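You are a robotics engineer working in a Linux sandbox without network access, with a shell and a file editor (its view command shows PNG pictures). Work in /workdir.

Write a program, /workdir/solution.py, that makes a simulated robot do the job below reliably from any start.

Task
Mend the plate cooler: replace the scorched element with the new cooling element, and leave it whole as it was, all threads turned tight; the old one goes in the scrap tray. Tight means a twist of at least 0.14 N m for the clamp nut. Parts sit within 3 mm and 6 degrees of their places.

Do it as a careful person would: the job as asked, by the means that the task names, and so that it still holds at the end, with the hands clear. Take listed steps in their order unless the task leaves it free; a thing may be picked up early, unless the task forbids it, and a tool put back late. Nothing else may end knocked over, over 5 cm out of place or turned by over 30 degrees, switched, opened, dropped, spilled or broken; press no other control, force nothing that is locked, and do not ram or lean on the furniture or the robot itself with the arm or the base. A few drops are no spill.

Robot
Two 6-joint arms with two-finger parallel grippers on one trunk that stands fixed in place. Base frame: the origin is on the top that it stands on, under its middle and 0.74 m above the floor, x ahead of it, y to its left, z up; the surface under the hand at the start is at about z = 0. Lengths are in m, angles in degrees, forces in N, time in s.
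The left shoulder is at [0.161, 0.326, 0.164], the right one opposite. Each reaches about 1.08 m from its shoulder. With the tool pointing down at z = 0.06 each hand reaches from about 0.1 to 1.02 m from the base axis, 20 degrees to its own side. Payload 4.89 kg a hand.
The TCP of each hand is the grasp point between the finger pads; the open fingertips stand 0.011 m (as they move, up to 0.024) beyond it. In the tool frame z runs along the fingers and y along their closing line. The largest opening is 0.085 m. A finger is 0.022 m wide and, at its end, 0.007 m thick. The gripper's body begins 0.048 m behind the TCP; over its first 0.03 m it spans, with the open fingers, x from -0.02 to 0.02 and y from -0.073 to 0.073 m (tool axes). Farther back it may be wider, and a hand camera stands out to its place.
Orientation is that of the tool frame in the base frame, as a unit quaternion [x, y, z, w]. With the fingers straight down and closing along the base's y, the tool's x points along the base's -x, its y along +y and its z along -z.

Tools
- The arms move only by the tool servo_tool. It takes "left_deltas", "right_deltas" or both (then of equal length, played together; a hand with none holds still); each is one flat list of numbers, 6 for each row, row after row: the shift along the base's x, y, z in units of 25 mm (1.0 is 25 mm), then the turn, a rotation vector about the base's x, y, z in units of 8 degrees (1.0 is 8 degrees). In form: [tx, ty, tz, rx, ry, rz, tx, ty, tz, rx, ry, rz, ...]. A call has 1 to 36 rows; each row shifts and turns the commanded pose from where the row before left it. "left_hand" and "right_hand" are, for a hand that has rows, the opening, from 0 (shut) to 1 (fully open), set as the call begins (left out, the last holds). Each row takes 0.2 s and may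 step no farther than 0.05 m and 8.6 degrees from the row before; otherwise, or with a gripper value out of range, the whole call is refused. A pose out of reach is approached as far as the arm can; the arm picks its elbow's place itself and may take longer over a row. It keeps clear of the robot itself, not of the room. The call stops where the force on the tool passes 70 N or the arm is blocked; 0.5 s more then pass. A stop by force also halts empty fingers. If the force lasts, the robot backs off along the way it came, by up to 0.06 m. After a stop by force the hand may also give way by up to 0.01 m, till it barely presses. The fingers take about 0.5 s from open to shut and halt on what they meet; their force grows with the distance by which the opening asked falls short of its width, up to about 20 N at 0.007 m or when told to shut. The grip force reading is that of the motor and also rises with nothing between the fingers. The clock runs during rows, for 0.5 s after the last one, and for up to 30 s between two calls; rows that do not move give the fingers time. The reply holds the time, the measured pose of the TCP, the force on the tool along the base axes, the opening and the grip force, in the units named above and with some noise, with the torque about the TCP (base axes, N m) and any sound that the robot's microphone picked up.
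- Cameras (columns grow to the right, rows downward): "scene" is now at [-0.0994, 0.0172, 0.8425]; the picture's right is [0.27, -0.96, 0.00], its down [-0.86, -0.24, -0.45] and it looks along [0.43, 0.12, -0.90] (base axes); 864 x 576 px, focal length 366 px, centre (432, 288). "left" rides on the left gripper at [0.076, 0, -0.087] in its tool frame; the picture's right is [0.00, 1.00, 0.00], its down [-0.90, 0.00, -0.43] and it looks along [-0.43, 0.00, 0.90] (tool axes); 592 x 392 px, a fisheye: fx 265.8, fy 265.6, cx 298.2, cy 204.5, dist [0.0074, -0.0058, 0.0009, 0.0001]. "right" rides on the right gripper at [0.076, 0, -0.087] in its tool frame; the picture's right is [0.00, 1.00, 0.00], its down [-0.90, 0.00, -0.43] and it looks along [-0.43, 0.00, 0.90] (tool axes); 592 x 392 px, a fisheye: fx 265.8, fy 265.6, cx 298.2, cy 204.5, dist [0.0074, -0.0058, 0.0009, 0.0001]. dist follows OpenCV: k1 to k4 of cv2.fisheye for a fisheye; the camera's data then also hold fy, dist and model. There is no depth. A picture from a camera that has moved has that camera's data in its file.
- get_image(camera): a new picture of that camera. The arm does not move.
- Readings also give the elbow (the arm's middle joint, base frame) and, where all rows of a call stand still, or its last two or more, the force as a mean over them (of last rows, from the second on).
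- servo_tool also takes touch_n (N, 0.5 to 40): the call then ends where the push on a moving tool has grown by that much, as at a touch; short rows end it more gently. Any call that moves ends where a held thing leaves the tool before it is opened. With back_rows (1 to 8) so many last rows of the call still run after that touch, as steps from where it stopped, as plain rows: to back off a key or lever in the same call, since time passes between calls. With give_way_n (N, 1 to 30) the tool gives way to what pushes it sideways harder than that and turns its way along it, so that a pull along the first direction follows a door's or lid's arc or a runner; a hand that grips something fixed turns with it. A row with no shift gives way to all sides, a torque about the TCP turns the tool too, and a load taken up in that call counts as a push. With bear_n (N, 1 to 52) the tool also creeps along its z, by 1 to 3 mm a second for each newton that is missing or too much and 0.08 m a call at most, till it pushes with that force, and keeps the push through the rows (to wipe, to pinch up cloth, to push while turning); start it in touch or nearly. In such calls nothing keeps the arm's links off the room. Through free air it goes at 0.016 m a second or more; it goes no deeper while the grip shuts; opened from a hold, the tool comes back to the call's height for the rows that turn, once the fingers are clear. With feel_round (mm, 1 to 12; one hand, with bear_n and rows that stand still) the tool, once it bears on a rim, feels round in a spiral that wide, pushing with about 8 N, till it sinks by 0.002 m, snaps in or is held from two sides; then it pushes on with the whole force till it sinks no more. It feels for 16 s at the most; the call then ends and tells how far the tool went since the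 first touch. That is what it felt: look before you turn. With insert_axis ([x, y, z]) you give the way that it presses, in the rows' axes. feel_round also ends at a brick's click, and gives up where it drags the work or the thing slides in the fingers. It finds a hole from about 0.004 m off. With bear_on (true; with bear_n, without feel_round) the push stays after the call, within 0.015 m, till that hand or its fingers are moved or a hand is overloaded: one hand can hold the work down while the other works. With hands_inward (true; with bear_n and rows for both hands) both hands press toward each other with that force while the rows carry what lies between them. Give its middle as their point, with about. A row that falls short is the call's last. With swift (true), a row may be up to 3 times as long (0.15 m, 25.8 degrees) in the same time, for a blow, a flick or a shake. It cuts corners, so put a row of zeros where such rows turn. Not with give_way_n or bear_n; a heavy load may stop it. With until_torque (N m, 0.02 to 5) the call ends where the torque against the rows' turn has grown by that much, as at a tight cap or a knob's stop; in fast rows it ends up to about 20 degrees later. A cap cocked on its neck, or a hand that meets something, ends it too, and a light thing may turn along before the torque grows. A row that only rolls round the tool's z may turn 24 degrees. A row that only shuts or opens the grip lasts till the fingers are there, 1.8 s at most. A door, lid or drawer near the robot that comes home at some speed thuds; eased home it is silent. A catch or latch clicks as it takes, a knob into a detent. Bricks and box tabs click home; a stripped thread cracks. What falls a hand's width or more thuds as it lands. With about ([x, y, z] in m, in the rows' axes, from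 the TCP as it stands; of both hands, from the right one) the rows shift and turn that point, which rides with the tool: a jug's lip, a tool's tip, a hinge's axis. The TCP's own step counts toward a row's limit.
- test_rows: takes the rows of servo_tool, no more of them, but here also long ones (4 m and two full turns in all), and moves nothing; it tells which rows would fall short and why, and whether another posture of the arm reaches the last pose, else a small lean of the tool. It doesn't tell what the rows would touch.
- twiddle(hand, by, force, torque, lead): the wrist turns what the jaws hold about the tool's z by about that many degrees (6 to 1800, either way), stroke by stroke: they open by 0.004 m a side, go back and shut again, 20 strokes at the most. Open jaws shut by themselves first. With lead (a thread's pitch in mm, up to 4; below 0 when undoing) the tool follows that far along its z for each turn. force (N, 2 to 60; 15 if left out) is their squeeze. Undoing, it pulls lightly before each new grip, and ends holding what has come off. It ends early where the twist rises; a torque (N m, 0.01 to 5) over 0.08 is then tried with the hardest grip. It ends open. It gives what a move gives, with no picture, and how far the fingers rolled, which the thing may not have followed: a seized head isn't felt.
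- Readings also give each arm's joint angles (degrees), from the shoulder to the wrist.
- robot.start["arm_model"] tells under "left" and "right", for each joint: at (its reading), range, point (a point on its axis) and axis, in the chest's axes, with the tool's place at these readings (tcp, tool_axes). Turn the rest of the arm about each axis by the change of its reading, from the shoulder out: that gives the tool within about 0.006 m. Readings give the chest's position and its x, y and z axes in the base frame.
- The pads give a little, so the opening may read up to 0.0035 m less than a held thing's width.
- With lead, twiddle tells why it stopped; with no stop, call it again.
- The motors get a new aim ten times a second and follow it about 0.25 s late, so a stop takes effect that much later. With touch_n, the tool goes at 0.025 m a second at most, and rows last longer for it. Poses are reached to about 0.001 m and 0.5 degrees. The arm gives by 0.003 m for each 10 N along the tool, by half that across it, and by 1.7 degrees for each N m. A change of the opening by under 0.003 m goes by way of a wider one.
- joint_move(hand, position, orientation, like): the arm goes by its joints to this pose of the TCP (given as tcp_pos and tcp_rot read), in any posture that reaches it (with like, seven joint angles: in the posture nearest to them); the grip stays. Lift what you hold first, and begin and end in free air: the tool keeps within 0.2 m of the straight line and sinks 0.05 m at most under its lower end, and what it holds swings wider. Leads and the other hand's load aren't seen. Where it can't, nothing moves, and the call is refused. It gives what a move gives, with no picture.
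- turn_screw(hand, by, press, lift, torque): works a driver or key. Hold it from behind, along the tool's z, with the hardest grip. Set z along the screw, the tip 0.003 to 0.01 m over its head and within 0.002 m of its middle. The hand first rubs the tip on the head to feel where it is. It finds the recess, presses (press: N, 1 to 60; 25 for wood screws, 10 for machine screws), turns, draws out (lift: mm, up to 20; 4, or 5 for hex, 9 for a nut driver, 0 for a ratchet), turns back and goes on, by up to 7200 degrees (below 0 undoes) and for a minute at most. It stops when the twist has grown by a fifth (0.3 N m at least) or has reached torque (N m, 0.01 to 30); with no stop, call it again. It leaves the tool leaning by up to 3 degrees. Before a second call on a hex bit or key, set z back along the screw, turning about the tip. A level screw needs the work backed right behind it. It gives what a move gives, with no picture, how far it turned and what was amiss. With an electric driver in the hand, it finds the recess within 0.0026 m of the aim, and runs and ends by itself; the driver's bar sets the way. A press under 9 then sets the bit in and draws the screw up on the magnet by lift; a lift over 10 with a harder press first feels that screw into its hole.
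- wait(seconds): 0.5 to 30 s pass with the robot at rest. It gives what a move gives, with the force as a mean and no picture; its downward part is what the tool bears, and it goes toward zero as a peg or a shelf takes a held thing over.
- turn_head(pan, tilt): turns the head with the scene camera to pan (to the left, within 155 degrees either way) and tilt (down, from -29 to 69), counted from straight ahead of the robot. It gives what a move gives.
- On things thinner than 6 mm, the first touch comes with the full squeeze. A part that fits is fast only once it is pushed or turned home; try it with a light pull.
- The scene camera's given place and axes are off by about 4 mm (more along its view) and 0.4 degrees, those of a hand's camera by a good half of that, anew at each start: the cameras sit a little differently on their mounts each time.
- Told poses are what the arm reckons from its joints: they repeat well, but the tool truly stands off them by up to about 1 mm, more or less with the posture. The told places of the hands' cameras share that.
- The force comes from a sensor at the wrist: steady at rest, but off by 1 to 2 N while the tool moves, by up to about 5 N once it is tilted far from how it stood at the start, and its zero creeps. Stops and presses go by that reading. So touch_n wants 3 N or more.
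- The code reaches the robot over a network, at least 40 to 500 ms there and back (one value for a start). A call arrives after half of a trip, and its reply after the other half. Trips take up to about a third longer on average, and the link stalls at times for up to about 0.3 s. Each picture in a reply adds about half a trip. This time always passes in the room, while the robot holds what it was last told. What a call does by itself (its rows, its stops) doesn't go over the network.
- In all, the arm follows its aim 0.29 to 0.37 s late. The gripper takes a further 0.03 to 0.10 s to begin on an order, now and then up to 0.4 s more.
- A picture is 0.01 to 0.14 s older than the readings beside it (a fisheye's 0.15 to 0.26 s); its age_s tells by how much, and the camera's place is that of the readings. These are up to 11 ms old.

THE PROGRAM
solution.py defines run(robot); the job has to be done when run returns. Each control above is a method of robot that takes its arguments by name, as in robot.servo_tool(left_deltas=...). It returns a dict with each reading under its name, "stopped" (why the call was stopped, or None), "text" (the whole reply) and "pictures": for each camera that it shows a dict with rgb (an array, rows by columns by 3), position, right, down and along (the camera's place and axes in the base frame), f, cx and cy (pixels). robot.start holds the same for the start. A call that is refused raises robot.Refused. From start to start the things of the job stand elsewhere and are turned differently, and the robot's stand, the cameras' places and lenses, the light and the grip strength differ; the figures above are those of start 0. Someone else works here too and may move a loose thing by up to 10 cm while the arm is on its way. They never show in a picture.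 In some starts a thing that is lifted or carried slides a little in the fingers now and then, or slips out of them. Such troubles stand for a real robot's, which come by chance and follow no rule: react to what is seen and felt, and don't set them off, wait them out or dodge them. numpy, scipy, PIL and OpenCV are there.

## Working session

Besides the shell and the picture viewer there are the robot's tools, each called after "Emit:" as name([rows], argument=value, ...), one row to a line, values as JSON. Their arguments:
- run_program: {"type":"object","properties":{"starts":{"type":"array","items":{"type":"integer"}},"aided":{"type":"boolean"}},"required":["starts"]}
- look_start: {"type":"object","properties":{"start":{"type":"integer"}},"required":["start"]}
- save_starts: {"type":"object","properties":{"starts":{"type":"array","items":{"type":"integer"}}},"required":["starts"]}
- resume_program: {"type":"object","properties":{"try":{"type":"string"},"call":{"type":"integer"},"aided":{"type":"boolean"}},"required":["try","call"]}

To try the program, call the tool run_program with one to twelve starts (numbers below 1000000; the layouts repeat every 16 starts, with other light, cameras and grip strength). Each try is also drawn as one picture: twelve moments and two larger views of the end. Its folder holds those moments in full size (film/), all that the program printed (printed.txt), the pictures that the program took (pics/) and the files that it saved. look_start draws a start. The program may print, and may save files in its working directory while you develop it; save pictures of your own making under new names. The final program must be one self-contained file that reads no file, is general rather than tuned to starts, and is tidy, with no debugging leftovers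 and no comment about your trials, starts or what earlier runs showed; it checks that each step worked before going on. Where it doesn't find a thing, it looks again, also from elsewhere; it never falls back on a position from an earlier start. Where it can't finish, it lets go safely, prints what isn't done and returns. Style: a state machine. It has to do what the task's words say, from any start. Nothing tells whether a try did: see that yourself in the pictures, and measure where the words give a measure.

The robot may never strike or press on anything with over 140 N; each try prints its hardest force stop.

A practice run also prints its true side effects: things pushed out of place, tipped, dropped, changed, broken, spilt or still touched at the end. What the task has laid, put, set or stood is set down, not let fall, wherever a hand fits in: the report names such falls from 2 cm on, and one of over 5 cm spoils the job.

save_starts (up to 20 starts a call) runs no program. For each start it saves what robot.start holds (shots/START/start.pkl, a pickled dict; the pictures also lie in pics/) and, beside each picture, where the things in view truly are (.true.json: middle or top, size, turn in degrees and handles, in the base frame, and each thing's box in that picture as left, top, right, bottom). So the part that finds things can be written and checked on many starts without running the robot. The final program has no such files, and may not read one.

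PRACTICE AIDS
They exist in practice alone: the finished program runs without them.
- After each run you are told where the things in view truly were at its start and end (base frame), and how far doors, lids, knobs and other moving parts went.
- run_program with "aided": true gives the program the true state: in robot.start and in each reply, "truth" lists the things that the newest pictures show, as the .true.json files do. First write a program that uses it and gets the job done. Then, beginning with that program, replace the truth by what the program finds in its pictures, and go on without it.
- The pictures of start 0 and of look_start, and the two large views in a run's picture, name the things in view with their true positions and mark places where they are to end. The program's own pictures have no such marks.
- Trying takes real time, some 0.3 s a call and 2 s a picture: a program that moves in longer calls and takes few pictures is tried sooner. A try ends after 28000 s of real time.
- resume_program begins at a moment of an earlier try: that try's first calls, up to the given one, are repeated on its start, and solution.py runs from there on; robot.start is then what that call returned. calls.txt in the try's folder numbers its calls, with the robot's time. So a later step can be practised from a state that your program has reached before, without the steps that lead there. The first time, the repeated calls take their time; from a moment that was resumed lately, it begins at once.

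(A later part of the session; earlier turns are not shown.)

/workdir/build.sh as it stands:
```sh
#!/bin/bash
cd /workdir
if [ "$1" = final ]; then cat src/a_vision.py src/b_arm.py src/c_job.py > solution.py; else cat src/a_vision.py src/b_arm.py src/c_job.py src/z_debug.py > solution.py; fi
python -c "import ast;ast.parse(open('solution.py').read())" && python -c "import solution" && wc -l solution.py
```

```bash
cd /workdir && sed -n 1,330p src/a_vision.py
```

```text
"""Mend the plate cooler with the right hand.

The cooler is a stack on two studs: plate, element, heat sink, fan, guard and,
on each stud, a collar and a clamp nut. The program takes the stack down part by
part, lays the scorched element in the scrap tray and builds the stack up again
on the new element. Lengths are in metres and angles in degrees. A pose is an
array (x, y, z, yaw, lean about x, lean about y) of the middle of a part's underside.
"""
from contextlib import suppress
from dataclasses import dataclass, replace
from functools import cache

import cv2
import numpy as np
from scipy.ndimage import gaussian_filter1d, map_coordinates
from scipy.optimize import least_squares
from scipy.spatial import ConvexHull
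from scipy.spatial.transform import Rotation

MM = 0.001
UP = np.array([0.0, 0.0, 1.0])


# ---------------------------------------------------------------- geometry

def turned(vector, yaw):
    """A level vector (x, y) turned by yaw about the vertical."""
    cos, sin = np.cos(np.radians(yaw)), np.sin(np.radians(yaw))
    return np.asarray(vector, float) @ np.array([[cos, sin], [-sin, cos]])


def bearing(vector):
    return np.degrees(np.arctan2(vector[1], vector[0]))


def nearest(angle, wish, period):
    """The angle, changed by whole periods, that is nearest to the wish."""
    return angle - period * np.round((angle - wish) / period)


def apart(a, b):
    """The level distance between two points."""
    return float(np.hypot(a[0] - b[0], a[1] - b[1]))


def pose_at(xy, z, yaw=0.0):
    return np.array([xy[0], xy[1], z, yaw, 0.0, 0.0])


def raised(pose, height):
    return pose + [0, 0, height, 0, 0, 0]


def pitched(position, yaw, pitch):
    """The pose that leans by pitch toward its own x."""
    return np.array([*position[:3], yaw, *turned((0, pitch), yaw)])


def attitude(pose):
    lean = Rotation.from_rotvec([pose[4], pose[5], 0.0], degrees=True)
    return lean * Rotation.from_euler("z", pose[3], degrees=True)


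def pose_of(position, turn):
    """The pose with this position and attitude."""
    up = turn.apply(UP)
    axis = np.cross(UP, up) + [1e-12, 0, 0]
    lean = axis / np.linalg.norm(axis) * np.degrees(np.arctan2(np.linalg.norm(axis), up[2]))
    ahead = (Rotation.from_rotvec(-lean, degrees=True) * turn).apply([1, 0, 0])
    return np.array([*position, bearing(ahead), *lean[:2]])


def tilt(pose):
    return float(np.hypot(pose[4], pose[5]))


def placed(points, pose):
    """Points of a thing's own frame, in the base frame."""
    return attitude(pose).apply(points) + pose[:3]


def carried(pose, frame):
    """A pose given in a frame, in the base frame."""
    return pose_of(placed(pose[:3], frame), attitude(frame) * attitude(pose))


def spin(axis, angle):
    return Rotation.from_euler(axis, angle, degrees=True)


def unit(vectors):
    return vectors / np.linalg.norm(vectors, axis=-1, keepdims=True)


# ---------------------------------------------------------------- the things

@dataclass
class Edge:
    """Points on a part, and at each the way along the edge and the way in which a colour channel falls."""
    channel: str
    points: np.ndarray
    along: np.ndarray
    normals: np.ndarray


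def ring(channel, radius, z, sign=1, count=28):
    normals = np.array([[*turned((1, 0), 360 * (i + 0.5) / count), 0.0] for i in range(count)])
    return Edge(channel, normals * radius + [0, 0, z], np.cross(UP, normals), sign * normals)


def sides(channel, half, z, facing=(0, 90, 180, 270), places=None):
    """Straight edges at half from the middle, with points at the given places along each."""
    places = np.linspace(-0.85, 0.85, 16) * half if places is None else places
    points = np.array([[*turned((half, place), yaw), z] for yaw in facing for place in places])
    normals = np.array([[*turned((1, 0), yaw), 0.0] for yaw in facing for _ in places])
    return Edge(channel, points, np.cross(UP, normals), normals)


@dataclass(frozen=True)
class Face:
    outline: list = ()      # edges that serve better than the silhouette
    details: list = ()      # edges that lie too close together to be told apart from a rough pose


def block(half_x, half_y, low, high):
    return MM * np.array([(x, y, z) for x in (-half_x, half_x) for y in (-half_y, half_y) for z in (low, high)])


def cylinder(radius, low, high):
    return MM * np.array([(*turned((radius, 0), angle), z) for angle in range(0, 360, 15) for z in (low, high)])


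@dataclass(eq=False)
class Kind:
    """A sort of thing: how it looks and, for a part, where it sits and how it is held."""
    name: str
    colour: str
    channel: str            # the colour channel in which it stands out from what is round it
    body: np.ndarray        # its corners
    symmetry: float         # the least yaw that leaves it looking the same; 0 if round
    top: Face = Face()
    underside: Face = Face()
    two_faced: bool = False  # either face may be up
    seat: float = 0.0       # its underside above the board when it is fitted
    hold: float = 0.0       # the TCP above its underside when it is held
    proof: float = 0.6      # the support from which a fit of it is believed

    @property
    def half(self):
        return self.body[:, 0].max()

    @property
    def height(self):
        return self.body[:, 2].max()

    def middle(self, pose):
        return placed(UP * self.height / 2, pose)

    def lying(self, middle, turn):
        """Its pose when its middle is at a point and it has an attitude."""
        return pose_of(middle - turn.apply(UP * self.height / 2), turn)

    def contains(self, pose, point):
        """Whether a point lies in the box round it, that box being at least 14 mm thick."""
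        off_middle = attitude(pose).inv().apply(point - self.middle(pose))
        return np.all(abs(off_middle) < np.maximum([self.half, self.half, self.height / 2], 7 * MM))

    def resembles(self, other):
        return other.colour == self.colour or {other.colour, self.colour} == {"white", "grey"}

    def silhouette(self, eye, count=64):
        """The edge of its body as seen from a point of its own frame."""
        rays = self.body - eye
        ahead = unit(rays.mean(axis=0))
        flat = rays @ np.linalg.svd(ahead[None])[2][1:].T / (rays @ ahead)[:, None]
        loop = ConvexHull(flat).vertices
        loop = np.append(loop, loop[0])
        ends = np.cumsum([0, *np.linalg.norm(np.diff(flat[loop], axis=0), axis=1)])
        side, share = np.divmod(np.interp((np.arange(count) + 0.5) / count * ends[-1], ends, range(len(ends))), 1)
        along = np.diff(self.body[loop], axis=0)[side.astype(int)]
        points = self.body[loop[side.astype(int)]] + share[:, None] * along
        normals = unit(np.cross(along, points - eye))
        normals *= np.sign(((points - self.body.mean(axis=0)) * normals).sum(axis=1))[:, None]
        return Edge(self.channel, points, unit(along), normals)

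    def edges(self, eye, fine):
        """The edges to be seen from a point of its own frame."""
        facing = unit(eye - UP * self.height / 2)[2]
        face = self.top if facing > 0.6 else self.underside if facing < -0.6 else Face()
        return [*(face.outline or [self.silhouette(eye)]), *(face.details if fine else ())]


FIN_PITCH = 5.76 * MM

NUT = Kind("clamp nut", "red", "red", np.vstack([cylinder(10.4, 3, 15), cylinder(6, 0, 3)]), 0,
           top=Face([ring("red", 10.4 * MM, 15 * MM, count=48)], [ring("light", 2.4 * MM, 15 * MM, -1)]),
           underside=Face([ring("red", 10.4 * MM, 3 * MM, count=48)], [ring("light", 2.4 * MM, 0, -1)]),
           seat=94.4 * MM, hold=26 * MM, proof=0.5)
COLLAR = Kind("collar", "yellow", "yellow", cylinder(6.6, 0, 11), 0, two_faced=True,
              top=Face([ring("yellow", 6.6 * MM, 11 * MM, count=48)], [ring("light", 2.5 * MM, 11 * MM, -1)]),
              seat=83.4 * MM, hold=25.5 * MM, proof=0.45)
GUARD = Kind("guard", "blue", "blue", block(29.45, 29.45, 0, 9.4), 90,
             top=Face(details=[ring("blue", 26.2 * MM, 9.4 * MM, -1)] + [
                 ring("blue", (radius + sign * 1.38) * MM, 9.4 * MM, sign)
                 for radius in (6.94, 13.44, 19.96) for sign in (1, -1)]),
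             underside=Face(details=[ring("blue", 26.2 * MM, 0, -1)]),
             seat=74 * MM, hold=20.5 * MM)
FAN = Kind("fan", "black", "black", block(29.5, 29.5, 0, 20), 90,
           top=Face(details=[ring("white", 9.65 * MM, 20 * MM, count=48)]),
           seat=54 * MM, hold=21 * MM, proof=0.55)
SINK = Kind("heat sink", "grey", "hue",
            np.vstack([block(29.5, 29.5, 0, 4), block(29.5, 18, 4, 24), block(19, 29.5, 4, 24)]), 180,
            top=Face([sides("white", 29.5 * MM, 24 * MM, (90, 270), np.linspace(-16, 16, 12) * MM),
                      sides("white", 29.5 * MM, 4 * MM, (0, 180), FIN_PITCH * np.r_[-4.7, -4.2, -3.7, 3.7, 4.2, 4.7]),
                      sides("white", 29.5 * MM, 4 * MM, (0, 180), FIN_PITCH * np.arange(-2.5, 3)),
                      sides("white", 29.5 * MM, 24 * MM, (0, 180), FIN_PITCH * np.arange(-3, 4))],
                     [sides("white", FIN_PITCH * fin + 0.75 * MM, 24 * MM, (90, 270), np.linspace(-16, 16, 3) * MM)
                      for fin in range(-4, 5)]),
            seat=30 * MM, hold=20.5 * MM, proof=0.52)
NEW_ELEMENT = Kind("new element", "white", "white", block(20, 20, 0, 5), 90,
                   top=Face([sides("white", 20 * MM, 5 * MM)]), two_faced=True,
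                   seat=25 * MM, hold=23 * MM, proof=0.6)
OLD_ELEMENT = replace(NEW_ELEMENT, name="scorched element", colour="beige")
PLATE = Kind("plate", "white", "white", block(49.55, 49.55, 0, 14.7), 90,
             top=Face([sides("white", 49.55 * MM, 14.7 * MM)]), proof=0.55)
TRAY = Kind("scrap tray", "orange", "red", block(50, 50, 0, 18), 90, proof=0.65)

STUD_OFFSET = 25 * MM       # from the cooler's middle, along both of its axes
STUD_TOP = 101 * MM         # above the board
STUD = cylinder(2, 0, STUD_TOP / MM)
TRAY_WALL = block(2, 50, 0, 18) + [48 * MM, 0, 0]
TRAY_FLOOR = 4 * MM
TRAY_BOTTOM = block(50, 50, 0, TRAY_FLOOR / MM)
PITCH = 0.7 * MM
TIGHT = 0.2                 # N m


# ---------------------------------------------------------------- pictures

CHANNELS = {"red": (1, -1, 0), "yellow": (0.6, 0.6, -0.8), "blue": (-1, 0, 0.75),
            "light": (0.5, 0.5, 0), "white": (0, 0, 1), "black": (0, -1, 0), "hue": (-0.7, 0, 0.7)}
FINGER_ROW = 0.085          # in a hand picture the fingers begin this many focal lengths below the centre


def colour_mask(rgb, colour):
    """Where a picture, divided by the board's colour, shows the named colour."""
    red, light, blue = np.moveaxis(np.log(rgb + 0.025), -1, 0)
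    red, blue = red - light, blue - light
    cool = blue - red
    rules = {
        "board": lambda: (abs(red) < 0.055) & (abs(blue + 0.03) < 0.1) & (light > -0.8),
        "red": lambda: ((red > 0.25) & (blue > 0.02)) | ((red > 0.55) & (blue > -0.12)),
        "orange": lambda: (red > 0.27) & (blue < -0.03),
        "yellow": lambda: (blue < -0.15 - red) & (red < 0.25) & (light > -0.7),
        "blue": lambda: (cool > 0.5) | ((cool > 0.25) & (light < -0.6)),
        "black": lambda: (light < -0.55) & (cool > 0) & (cool < 0.47),
        "grey": lambda: (cool > 0.12) & (cool < 0.5) & (light > -1.1),
        "white": lambda: (cool > 0.14) & (cool < 0.5) & (light > -0.3),
        "beige": lambda: (cool < 0.1) & (red < 0.25),
    }
    return rules[colour]()


def patch(corners, shape):
    """An image that is 1 within the hull of corners, given as (column, row), and 0 elsewhere."""
    hull = cv2.convexHull(np.int32(np.round(corners * 16)))
    return cv2.fillConvexPoly(np.zeros(shape, np.uint8), hull, 255, cv2.LINE_AA, 4) / np.float32(255)


class Picture:
    """A picture with its camera, its colours divided by those of the board."""

    def __init__(self, shot, mount=np.zeros(6), board=np.ones(3)):
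        self.rgb = (shot["rgb"] / board).astype(np.float32)
        left, _, right = np.linalg.svd(np.array([shot["right"], shot["down"], shot["along"]], float))
        self.told_axes, self.told_position = left @ right, np.array(shot["position"], float)
        self.focal = np.array([shot["f"], shot.get("fy", shot["f"])])
        self.centre = np.array([shot["cx"], shot["cy"]])
        self.fisheye = shot["dist"] if shot.get("model") == "fisheye" else None
        self.clear = shot["rgb"].max(axis=2) > 3
        if self.fisheye is not None:
            self.clear[int(self.centre[1] + FINGER_ROW * self.focal[1]):] = False
        self.channels = {}
        self.remount(mount)

    def remount(self, mount):
        """Correct the told camera by a shift and a turn in its own axes."""
        self.position = self.told_position + mount[:3] @ self.told_axes
        self.axes = Rotation.from_rotvec(mount[3:], degrees=True).as_matrix() @ self.told_axes

    def project(self, points):
        seen = (np.asarray(points) - self.position) @ self.axes.T
        if self.fisheye is None:
            return seen[..., :2] / np.maximum(seen[..., 2:], 1e-6) * self.focal + self.centre
        off_axis = np.hypot(seen[..., 0], seen[..., 1]) + 1e-12
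        angle = np.arctan2(off_axis, seen[..., 2])
        bent = angle * np.polyval([*self.fisheye[::-1], 1.0], angle ** 2)
        return seen[..., :2] * (bent / off_axis)[..., None] * self.focal + self.centre

    def plan(self, pose, half, cell, channel=None):
        """A level square round a pose, seen from straight above: colours or a channel, what is in view, places."""
        steps = np.arange(-round(half / cell), round(half / cell) + 1) * cell
        places = turned(np.stack(np.meshgrid(steps, steps, indexing="ij"), -1), pose[3]) + pose[:2]
        heights = np.full((*places.shape[:2], 1), pose[2])
        pixels = self.project(np.concatenate([places, heights], -1)).astype(np.float32)
        clear = cv2.remap(self.clear.astype(np.uint8), pixels, None, cv2.INTER_NEAREST) > 0
        values = self.channel(channel) if channel else self.rgb
        return cv2.remap(values, pixels, None, cv2.INTER_LINEAR), clear, places

    def behind(self, points, z):
        """Where the lines of sight through points meet a level."""
        rays = points - self.position
        return self.position + rays * (z - self.position[2]) / rays[..., 2:]

    def usual_colour(self, pose, half):
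        rgb, clear, _ = self.plan(pose, half, half / 50)
        return np.median(rgb[clear], axis=0)

    def share(self, colour, pose, half):
        """How much of what is in view of a level square has the colour."""
        rgb, clear, _ = self.plan(pose, half, MM)
        return colour_mask(rgb, colour)[clear].sum() / max(clear.sum(), 1)

    def cover(self, kind, pose):
        """How much of a thing's silhouette has its colour."""
        weights = patch(self.project(placed(kind.body, pose)), self.clear.shape) * self.clear
        return (weights * colour_mask(self.rgb, kind.colour)).sum() / max(weights.sum(), 1)

    def search(self, kind, near, radius, floor, least=0.5):
        """Rough poses of what looks like the kind within radius of near, the likeliest first."""
```

```bash
cd /workdir && sed -n 330,601p src/a_vision.py
```

```text
        """Rough poses of what looks like the kind within radius of near, the likeliest first."""
        cell = max(MM, kind.half / 14)
        rgb, clear, places = self.plan(pose_at(near, floor + 0.7 * kind.height),
                                       radius + 2 * kind.half, cell)
        mask = (colour_mask(rgb, kind.colour) & clear).astype(np.float32)
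        yaws = np.arange(-45, 45, 5) if kind.symmetry else np.zeros(1)
        scores = np.array([cv2.filter2D(mask, -1, stencil(kind, yaw, cell)) for yaw in yaws])
        best = np.where(np.linalg.norm(places - near[:2], axis=-1) <= radius, scores.max(axis=0), 0)
        poses = []
        while best.max() > least and len(poses) < 4:
            peak = np.unravel_index(best.argmax(), best.shape)
            around = np.linalg.norm(places - places[peak], axis=-1) < 1.5 * kind.half
            middle = places[around & (best > best[peak] - 0.02)].mean(axis=0)
            poses.append(pose_at(middle, floor, yaws[scores[:, peak[0], peak[1]].argmax()]))
            best[around] = 0
        return poses

    def trace(self, kind, pose, reach, fine=True):
        """Marks on a thing's edges within reach pixels of where the pose puts them, and how many were sought."""
        turn, found, sought = attitude(pose), [], 0
        across = np.arange(-reach - 1, reach + 1.01, 0.25)
        for edge in kind.edges(turn.inv().apply(self.position - pose[:3]), fine):
            pixels, along, out = (self.project(placed(edge.points + 0.1 * MM * step, pose))
                                  for step in (0, edge.along, edge.normals))
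            along = unit(along - pixels)
            normal = along[:, ::-1] * [1, -1]
            out = normal * np.sign(((out - pixels) * normal).sum(axis=1))[:, None]
            lines = pixels[:, None] + out[:, None] * across[:, None]
            profile = np.mean([map_coordinates(self.channel(edge.channel), (lines + side * along[:, None]).T[::-1],
                                               order=1, mode="nearest").T for side in (-1, 0, 1)], axis=0)
            fall = -4 * gaussian_filter1d(profile, 2.5, axis=1, order=1, mode="nearest")
            at, rows = fall[:, 4:-4].argmax(axis=1) + 4, np.arange(len(pixels))
            before, peak, after = fall[rows, at - 1], fall[rows, at], fall[rows, at + 1]
            shift = across[at] + 0.125 * (before - after) / np.minimum(before - 2 * peak + after, -1e-9)
            clear = map_coordinates(self.clear, pixels.T[::-1], order=0)
            good = clear & (peak >= before) & (peak >= after) & (peak > 0.03)
            found.append(np.column_stack([edge.points, pixels + out * shift[:, None], out])[good])
            sought += len(pixels)
        return np.vstack(found), sought

    def channel(self, name):
        if name not in self.channels:
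            values = np.log(self.rgb + 0.05) if name == "hue" else self.rgb
            self.channels[name] = values @ np.float32(CHANNELS[name])
        return self.channels[name]

    def relief(self):
        """How strongly the colour changes from row to row, whichever way."""
        logs = cv2.GaussianBlur(np.log(self.rgb + 0.05), (0, 0), 0.8)
        return np.sqrt(np.linalg.norm(cv2.Sobel(logs, -1, 0, 1), axis=2))

    def misses(self, marks, pose):
        """By how many pixels the pose misses each traced mark."""
        points, pixels, out = np.split(marks, [3, 5], axis=1)
        return ((self.project(placed(points, pose)) - pixels) * out).sum(axis=1)


def stencil(kind, yaw, cell):
    """A filter that gives 1 on a patch of the kind's shape with none of its colour around it."""
    half = kind.half
    margin = 3 * MM + 0.25 * half
    count = int((half + 2 * margin) * 1.42 / cell)
    steps = np.arange(-count, count + 1) * cell
    places = turned(np.stack(np.meshgrid(steps, steps, indexing="ij"), -1), -yaw)
    size = abs(places).max(axis=-1) if kind.symmetry else np.linalg.norm(places, axis=-1)
    inside = (size < half) & (size > 0.45 * half)
    outside = (size > half + 0.3 * margin) & (size < half + 1.3 * margin)
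    return (inside / inside.sum() - outside / outside.sum()).astype(np.float32)


@dataclass
class Fit:
    pose: np.ndarray
    misses: np.ndarray      # in pixels, for each edge point that was found
    sought: int

    @property
    def support(self):
        """The share of the edge points that the pose meets."""
        return (abs(self.misses) < 0.8).sum() / self.sought

    @property
    def score(self):
        """Grows with each edge point that is met closely, and falls with each one that is not."""
        return np.exp(-(self.misses / 0.5) ** 2).sum() - 0.35 * self.sought


def fit(pictures, kind, pose, free=(0, 1, 3)):
    """Refine the free entries of a rough pose on the kind's edges."""
    free = [i for i in free if i != 3 or kind.symmetry or tilt(pose) > 45]
    strides = np.diag([MM, MM, MM, 2.0, 2.0, 2.0])[free]

    def stepped(step):
        change = step @ strides
        turn = Rotation.from_rotvec(change[[4, 5, 3]], degrees=True) * attitude(pose)
        return kind.lying(kind.middle(pose) + change[:3], turn)

    def misses(step):
        trial = stepped(step)
        return np.concatenate([0.1 * step] + [p.misses(m, trial) for p, m in zip(pictures, marks)])

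    for reach in (6, 4, 2.5, 1.5, 1.5):
        marks, sought = zip(*(picture.trace(kind, pose, reach, fine=reach < 2) for picture in pictures))
        if sum(map(len, marks)) < 12:
            return Fit(pose, np.zeros(0), sum(sought))
        best = least_squares(misses, np.zeros(len(free)), loss="cauchy", f_scale=reach / 4, max_nfev=15)
        pose = stepped(best.x)
    return Fit(pose, best.fun[len(free):], sum(sought))


def rim_filter(image):
    return cv2.GaussianBlur(image, (0, 0), 1) - cv2.GaussianBlur(image, (0, 0), 2.5)


def sweep(pictures, kind, middles, radius):
    """Rough poses of a part, the likeliest first. Its silhouette is tried in every attitude round each middle."""
    leans = [(0, 0)] + [turned((20, 0), way) for way in range(0, 360, 60) if kind.symmetry]
    ways = [(yaw, *lean) for yaw in (range(0, 90, 10) if kind.symmetry else [0]) for lean in leans]
    ways += [(yaw, *turned((90, 0), yaw)) for yaw in range(0, 180, 10 if kind.symmetry else 20)]
    cell = max(0.8 * MM, kind.half / 16)
    size, margin = round(1.6 * kind.half / cell) + 6, round(radius / cell)
    found = []
    for middle in middles:
        plans = [picture.plan(pose_at(middle, middle[2]), (size + margin) * cell, cell, kind.channel)
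                 for picture in pictures]
        rims = [np.tanh(rim_filter(values) / 0.02) * clear for values, clear, _ in plans]
        for way in ways:
            pose, scores = kind.lying(middle, attitude([0, 0, 0, *way])), 0
            for picture, rim in zip(pictures, rims):
                outline = (picture.behind(placed(kind.body, pose), middle[2]) - middle)[:, 1::-1] / cell + size
                shape = rim_filter(patch(outline, (2 * size + 1,) * 2))
                scores += cv2.matchTemplate(rim, shape / np.linalg.norm(shape), cv2.TM_CCORR)
            for _ in range(2):
                row, column = np.unravel_index(scores.argmax(), scores.shape)
                found.append((scores.max(), pose + [(row - margin) * cell, (column - margin) * cell, 0, 0, 0, 0]))
                cv2.circle(scores, (column, row), round(kind.half / cell), 0, -1)
    return [pose for _, pose in sorted(found, key=lambda entry: -entry[0])]


def locate(pictures, kind, middles, radius, known, floor):
    """The best fit of a part that lies any way up within radius of one of the middles, or None.

    It can lie neither far under the floor nor inside the things whose kinds and poses are known.
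    """
    def vacant(pose):
        return (placed(kind.body, pose)[:, 2].min() > floor - 0.018
                and not any(other.contains(place, kind.middle(pose)) for other, place in known))

    def refined(model, poses, count):
        turns = [spin("xz", (flip, yaw)) for flip in ([0] if kind.two_faced else [0, 180])
                 for yaw in ([0, 90] if kind.symmetry == 180 else [0])]
        fits = [fit(pictures, model, kind.lying(kind.middle(pose), attitude(pose) * turn), free)
                for pose in poses for turn in turns]
        return [found.pose for found in sorted(fits, key=lambda found: -found.score)[:count]]

    def judged(model, pose):
        views = [fit([picture], model, pose, (0, 1)) for picture in pictures]
        return Fit(pose, np.concatenate([view.misses for view in views]), sum(view.sought for view in views))

    free = range(6 if kind.symmetry else 4)
    roughs = [pose for pose in sweep(pictures, kind, middles, radius) if vacant(pose)]
    flat = spread([pose for pose in roughs if tilt(pose) < 45], kind, *((14, 5) if kind.symmetry else (3, 1)))
    roughs = flat + spread([pose for pose in roughs if tilt(pose) > 45], kind, 3, 2)
    models = [kind, replace(kind, top=Face())] if kind is SINK else [kind]    # leaning fins may mislead
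    seeds = [pose for model in models for pose in refined(model, roughs, 4)]
    best = max((judged(model, pose) for model in models for pose in refined(model, seeds, 5) if vacant(pose)),
               key=lambda found: found.score, default=None)
    return best if best and np.percentile([picture.cover(kind, best.pose) for picture in pictures], 75) > 0.4 else None


def shows_boss(pictures, middle):
    """Whether a standing nut is upside down: the side of its boss then darkens its top toward the camera."""
    shades = []
    for picture in pictures:
        top = middle + UP * NUT.height / 2
        way = bearing(picture.position - top)
        arcs = np.array([[[*turned((radius * MM, 0), way + angle), 0] for angle in range(-50, 51, 10)]
                         for radius in (5.5, 6.5, 7.5)])
        near, far = (map_coordinates(picture.rgb.sum(axis=2), picture.project(top + side * arcs).T[::-1], order=1)
                     for side in (1, -1))
        shades.append(near.mean(axis=0).min() / far.mean())
    return np.mean(shades) < 0.93


def spread(poses, kind, count, crowd):
    """The first count poses of a list, with no more than crowd of them round one place."""
    chosen, middles = [], np.zeros((0, 3))
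    for pose in poses:
        if (np.linalg.norm(middles - kind.middle(pose), axis=1) < 0.6 * kind.half).sum() < crowd:
            chosen.append(pose)
            middles = np.vstack([middles, kind.middle(pose)])
            if len(chosen) == count:
                break
    return chosen


def blobs(picture, kind, middle, radius, known):
    """Middles of the patches of a part's colour that are about its size and are no known thing, the nearest first."""
    cell = kind.half / 10
    rgb, clear, places = picture.plan(pose_at(middle, middle[2]), radius, cell)
    mask = (colour_mask(rgb, kind.colour) & clear).astype(np.uint8)
    for other, pose in known:
        if other.resembles(kind):
            outline = picture.behind(placed(other.body, pose), middle[2])[:, :2] - places[0, 0]
            mask[patch(outline[:, ::-1] / cell, mask.shape) > 0] = 0
    for change in (cv2.MORPH_CLOSE, cv2.MORPH_OPEN):
        mask = cv2.morphologyEx(mask, change, np.ones((4, 4), np.uint8))
    _, _, stats, centres = cv2.connectedComponentsWithStats(mask)
    sizes = stats[:, cv2.CC_STAT_AREA] * (cell / (2 * kind.half)) ** 2
    found = places[0, 0] + centres[(sizes > 0.12) & (sizes < 4), ::-1] * cell
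    return [np.array([*xy, middle[2]]) for xy in sorted(found, key=lambda xy: apart(xy, middle))]


def sightings(picture, kind, middle, radius, known):
    """Middles of what may be a part at about the height of middle and within radius of it, by shape and by colour."""
    by_shape = []
    if kind.symmetry:
        fits = [fit([picture], kind, pose, range(6))
                for pose in spread(sweep([picture], kind, [middle], radius), kind, 16, 2)]
        by_shape = [found.pose for found in sorted(fits, key=lambda found: -found.support)
                    if found.support > 0.55 and picture.cover(kind, found.pose) > 0.4
                    and not any(other.contains(pose, kind.middle(found.pose)) for other, pose in known)]
    by_shape = [picture.behind(kind.middle(pose), middle[2]) for pose in spread(by_shape, kind, 2, 1)]
    return by_shape + blobs(picture, kind, middle, radius, known)[:3]


def fit_mount(pictures, poses, top):
    """Find how the hand camera sits on its mount from views of the whole cooler.

    poses holds the guard's pose as fitted in each picture alone, and top the height of its top face.
    Gives the mount, the pose of the cooler's underside and the typical miss in pixels.
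    """
    marks = []
    for picture, pose in zip(pictures, poses):
        plate = fit([picture], PLATE, pose - [0, 0, GUARD.seat, 0, 0, 0]).pose
        marks.append((picture.trace(GUARD, pose, 1.5)[0], picture.trace(PLATE, plate, 1.5)[0]))
    floor = top - GUARD.height - GUARD.seat
    doubt = np.array([3 * MM] * 3 + [0.35] * 3)

    def misses(values):
        guard, plate = pose_at(values[6:8], floor + GUARD.seat, values[8]), pose_at(values[9:11], floor, values[11])
        parts = [values[:6] / doubt]
        for picture, (on_guard, on_plate) in zip(pictures, marks):
            picture.remount(values[:6])
            miss = np.concatenate([picture.misses(on_guard, guard), picture.misses(on_plate, plate)])
            parts.append(np.sign(miss) * 0.4 * np.sqrt(np.log1p((miss / 0.4) ** 2)))
        return np.concatenate(parts)

    rough = np.mean(poses, axis=0)[[0, 1, 3]]
    best = least_squares(misses, np.concatenate([np.zeros(6), rough, rough]), x_scale="jac", max_nfev=40)
    return best.x[:6], pose_at(best.x[6:8], floor, best.x[8]), np.median(abs(best.fun))


def slide(before, after, kind, pose):
    """By how many pixels a held part has moved between two pictures; pose is its pose in the first."""
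    if kind.symmetry:
        rim = [(x * (kind.half + MM), y * (kind.half - 3 * MM)) for x in (-1, 1) for y in (-1, 1)]
    else:
        rim = [turned((kind.half - 0.5 * MM, 0), angle) for angle in range(0, 360, 20)]
    corners = before.project(placed(np.array([[*xy, z] for xy in rim for z in (0, kind.height)]), pose))
    mask = np.zeros(before.rgb.shape[:2], np.uint8)
    cv2.fillConvexPoly(mask, cv2.convexHull(np.round(corners).astype(np.int32)), 1)
    x, y, width, height = cv2.boundingRect(mask)
    first, second = before.relief(), after.relief()
    box, reach = np.s_[y:y + height, x:x + width], 12
    match = cv2.matchTemplate(second[y - reach:y + height + reach, x:x + width], first[box],
                              cv2.TM_CCOEFF_NORMED, mask=mask[box].astype(np.float32))[:, 0]
    at = match.argmax()
    if match[at] < 0.35 or at in (0, 2 * reach):
        return float(reach)
    above, peak, below = match[at - 1:at + 2]
    return abs(at - reach + 0.5 * (above - below) / (above - 2 * peak + below))
```

```bash
cd /workdir && ./build.sh final && awk 'length>120' solution.py | wc -l && grep -n -i -E "truth|debug|open\(|pickle|imwrite|start [0-9]|trial|run [0-9]" solution.py; python -m pyflakes solution.py 2>&1 | head; cp solution.py final_v1.py
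```

```text
1545 solution.py
0
428:        trial = stepped(step)
429:        return np.concatenate([0.1 * step] + [p.misses(m, trial) for p, m in zip(pictures, marks)])
python3.13: No module named pyflakes
```

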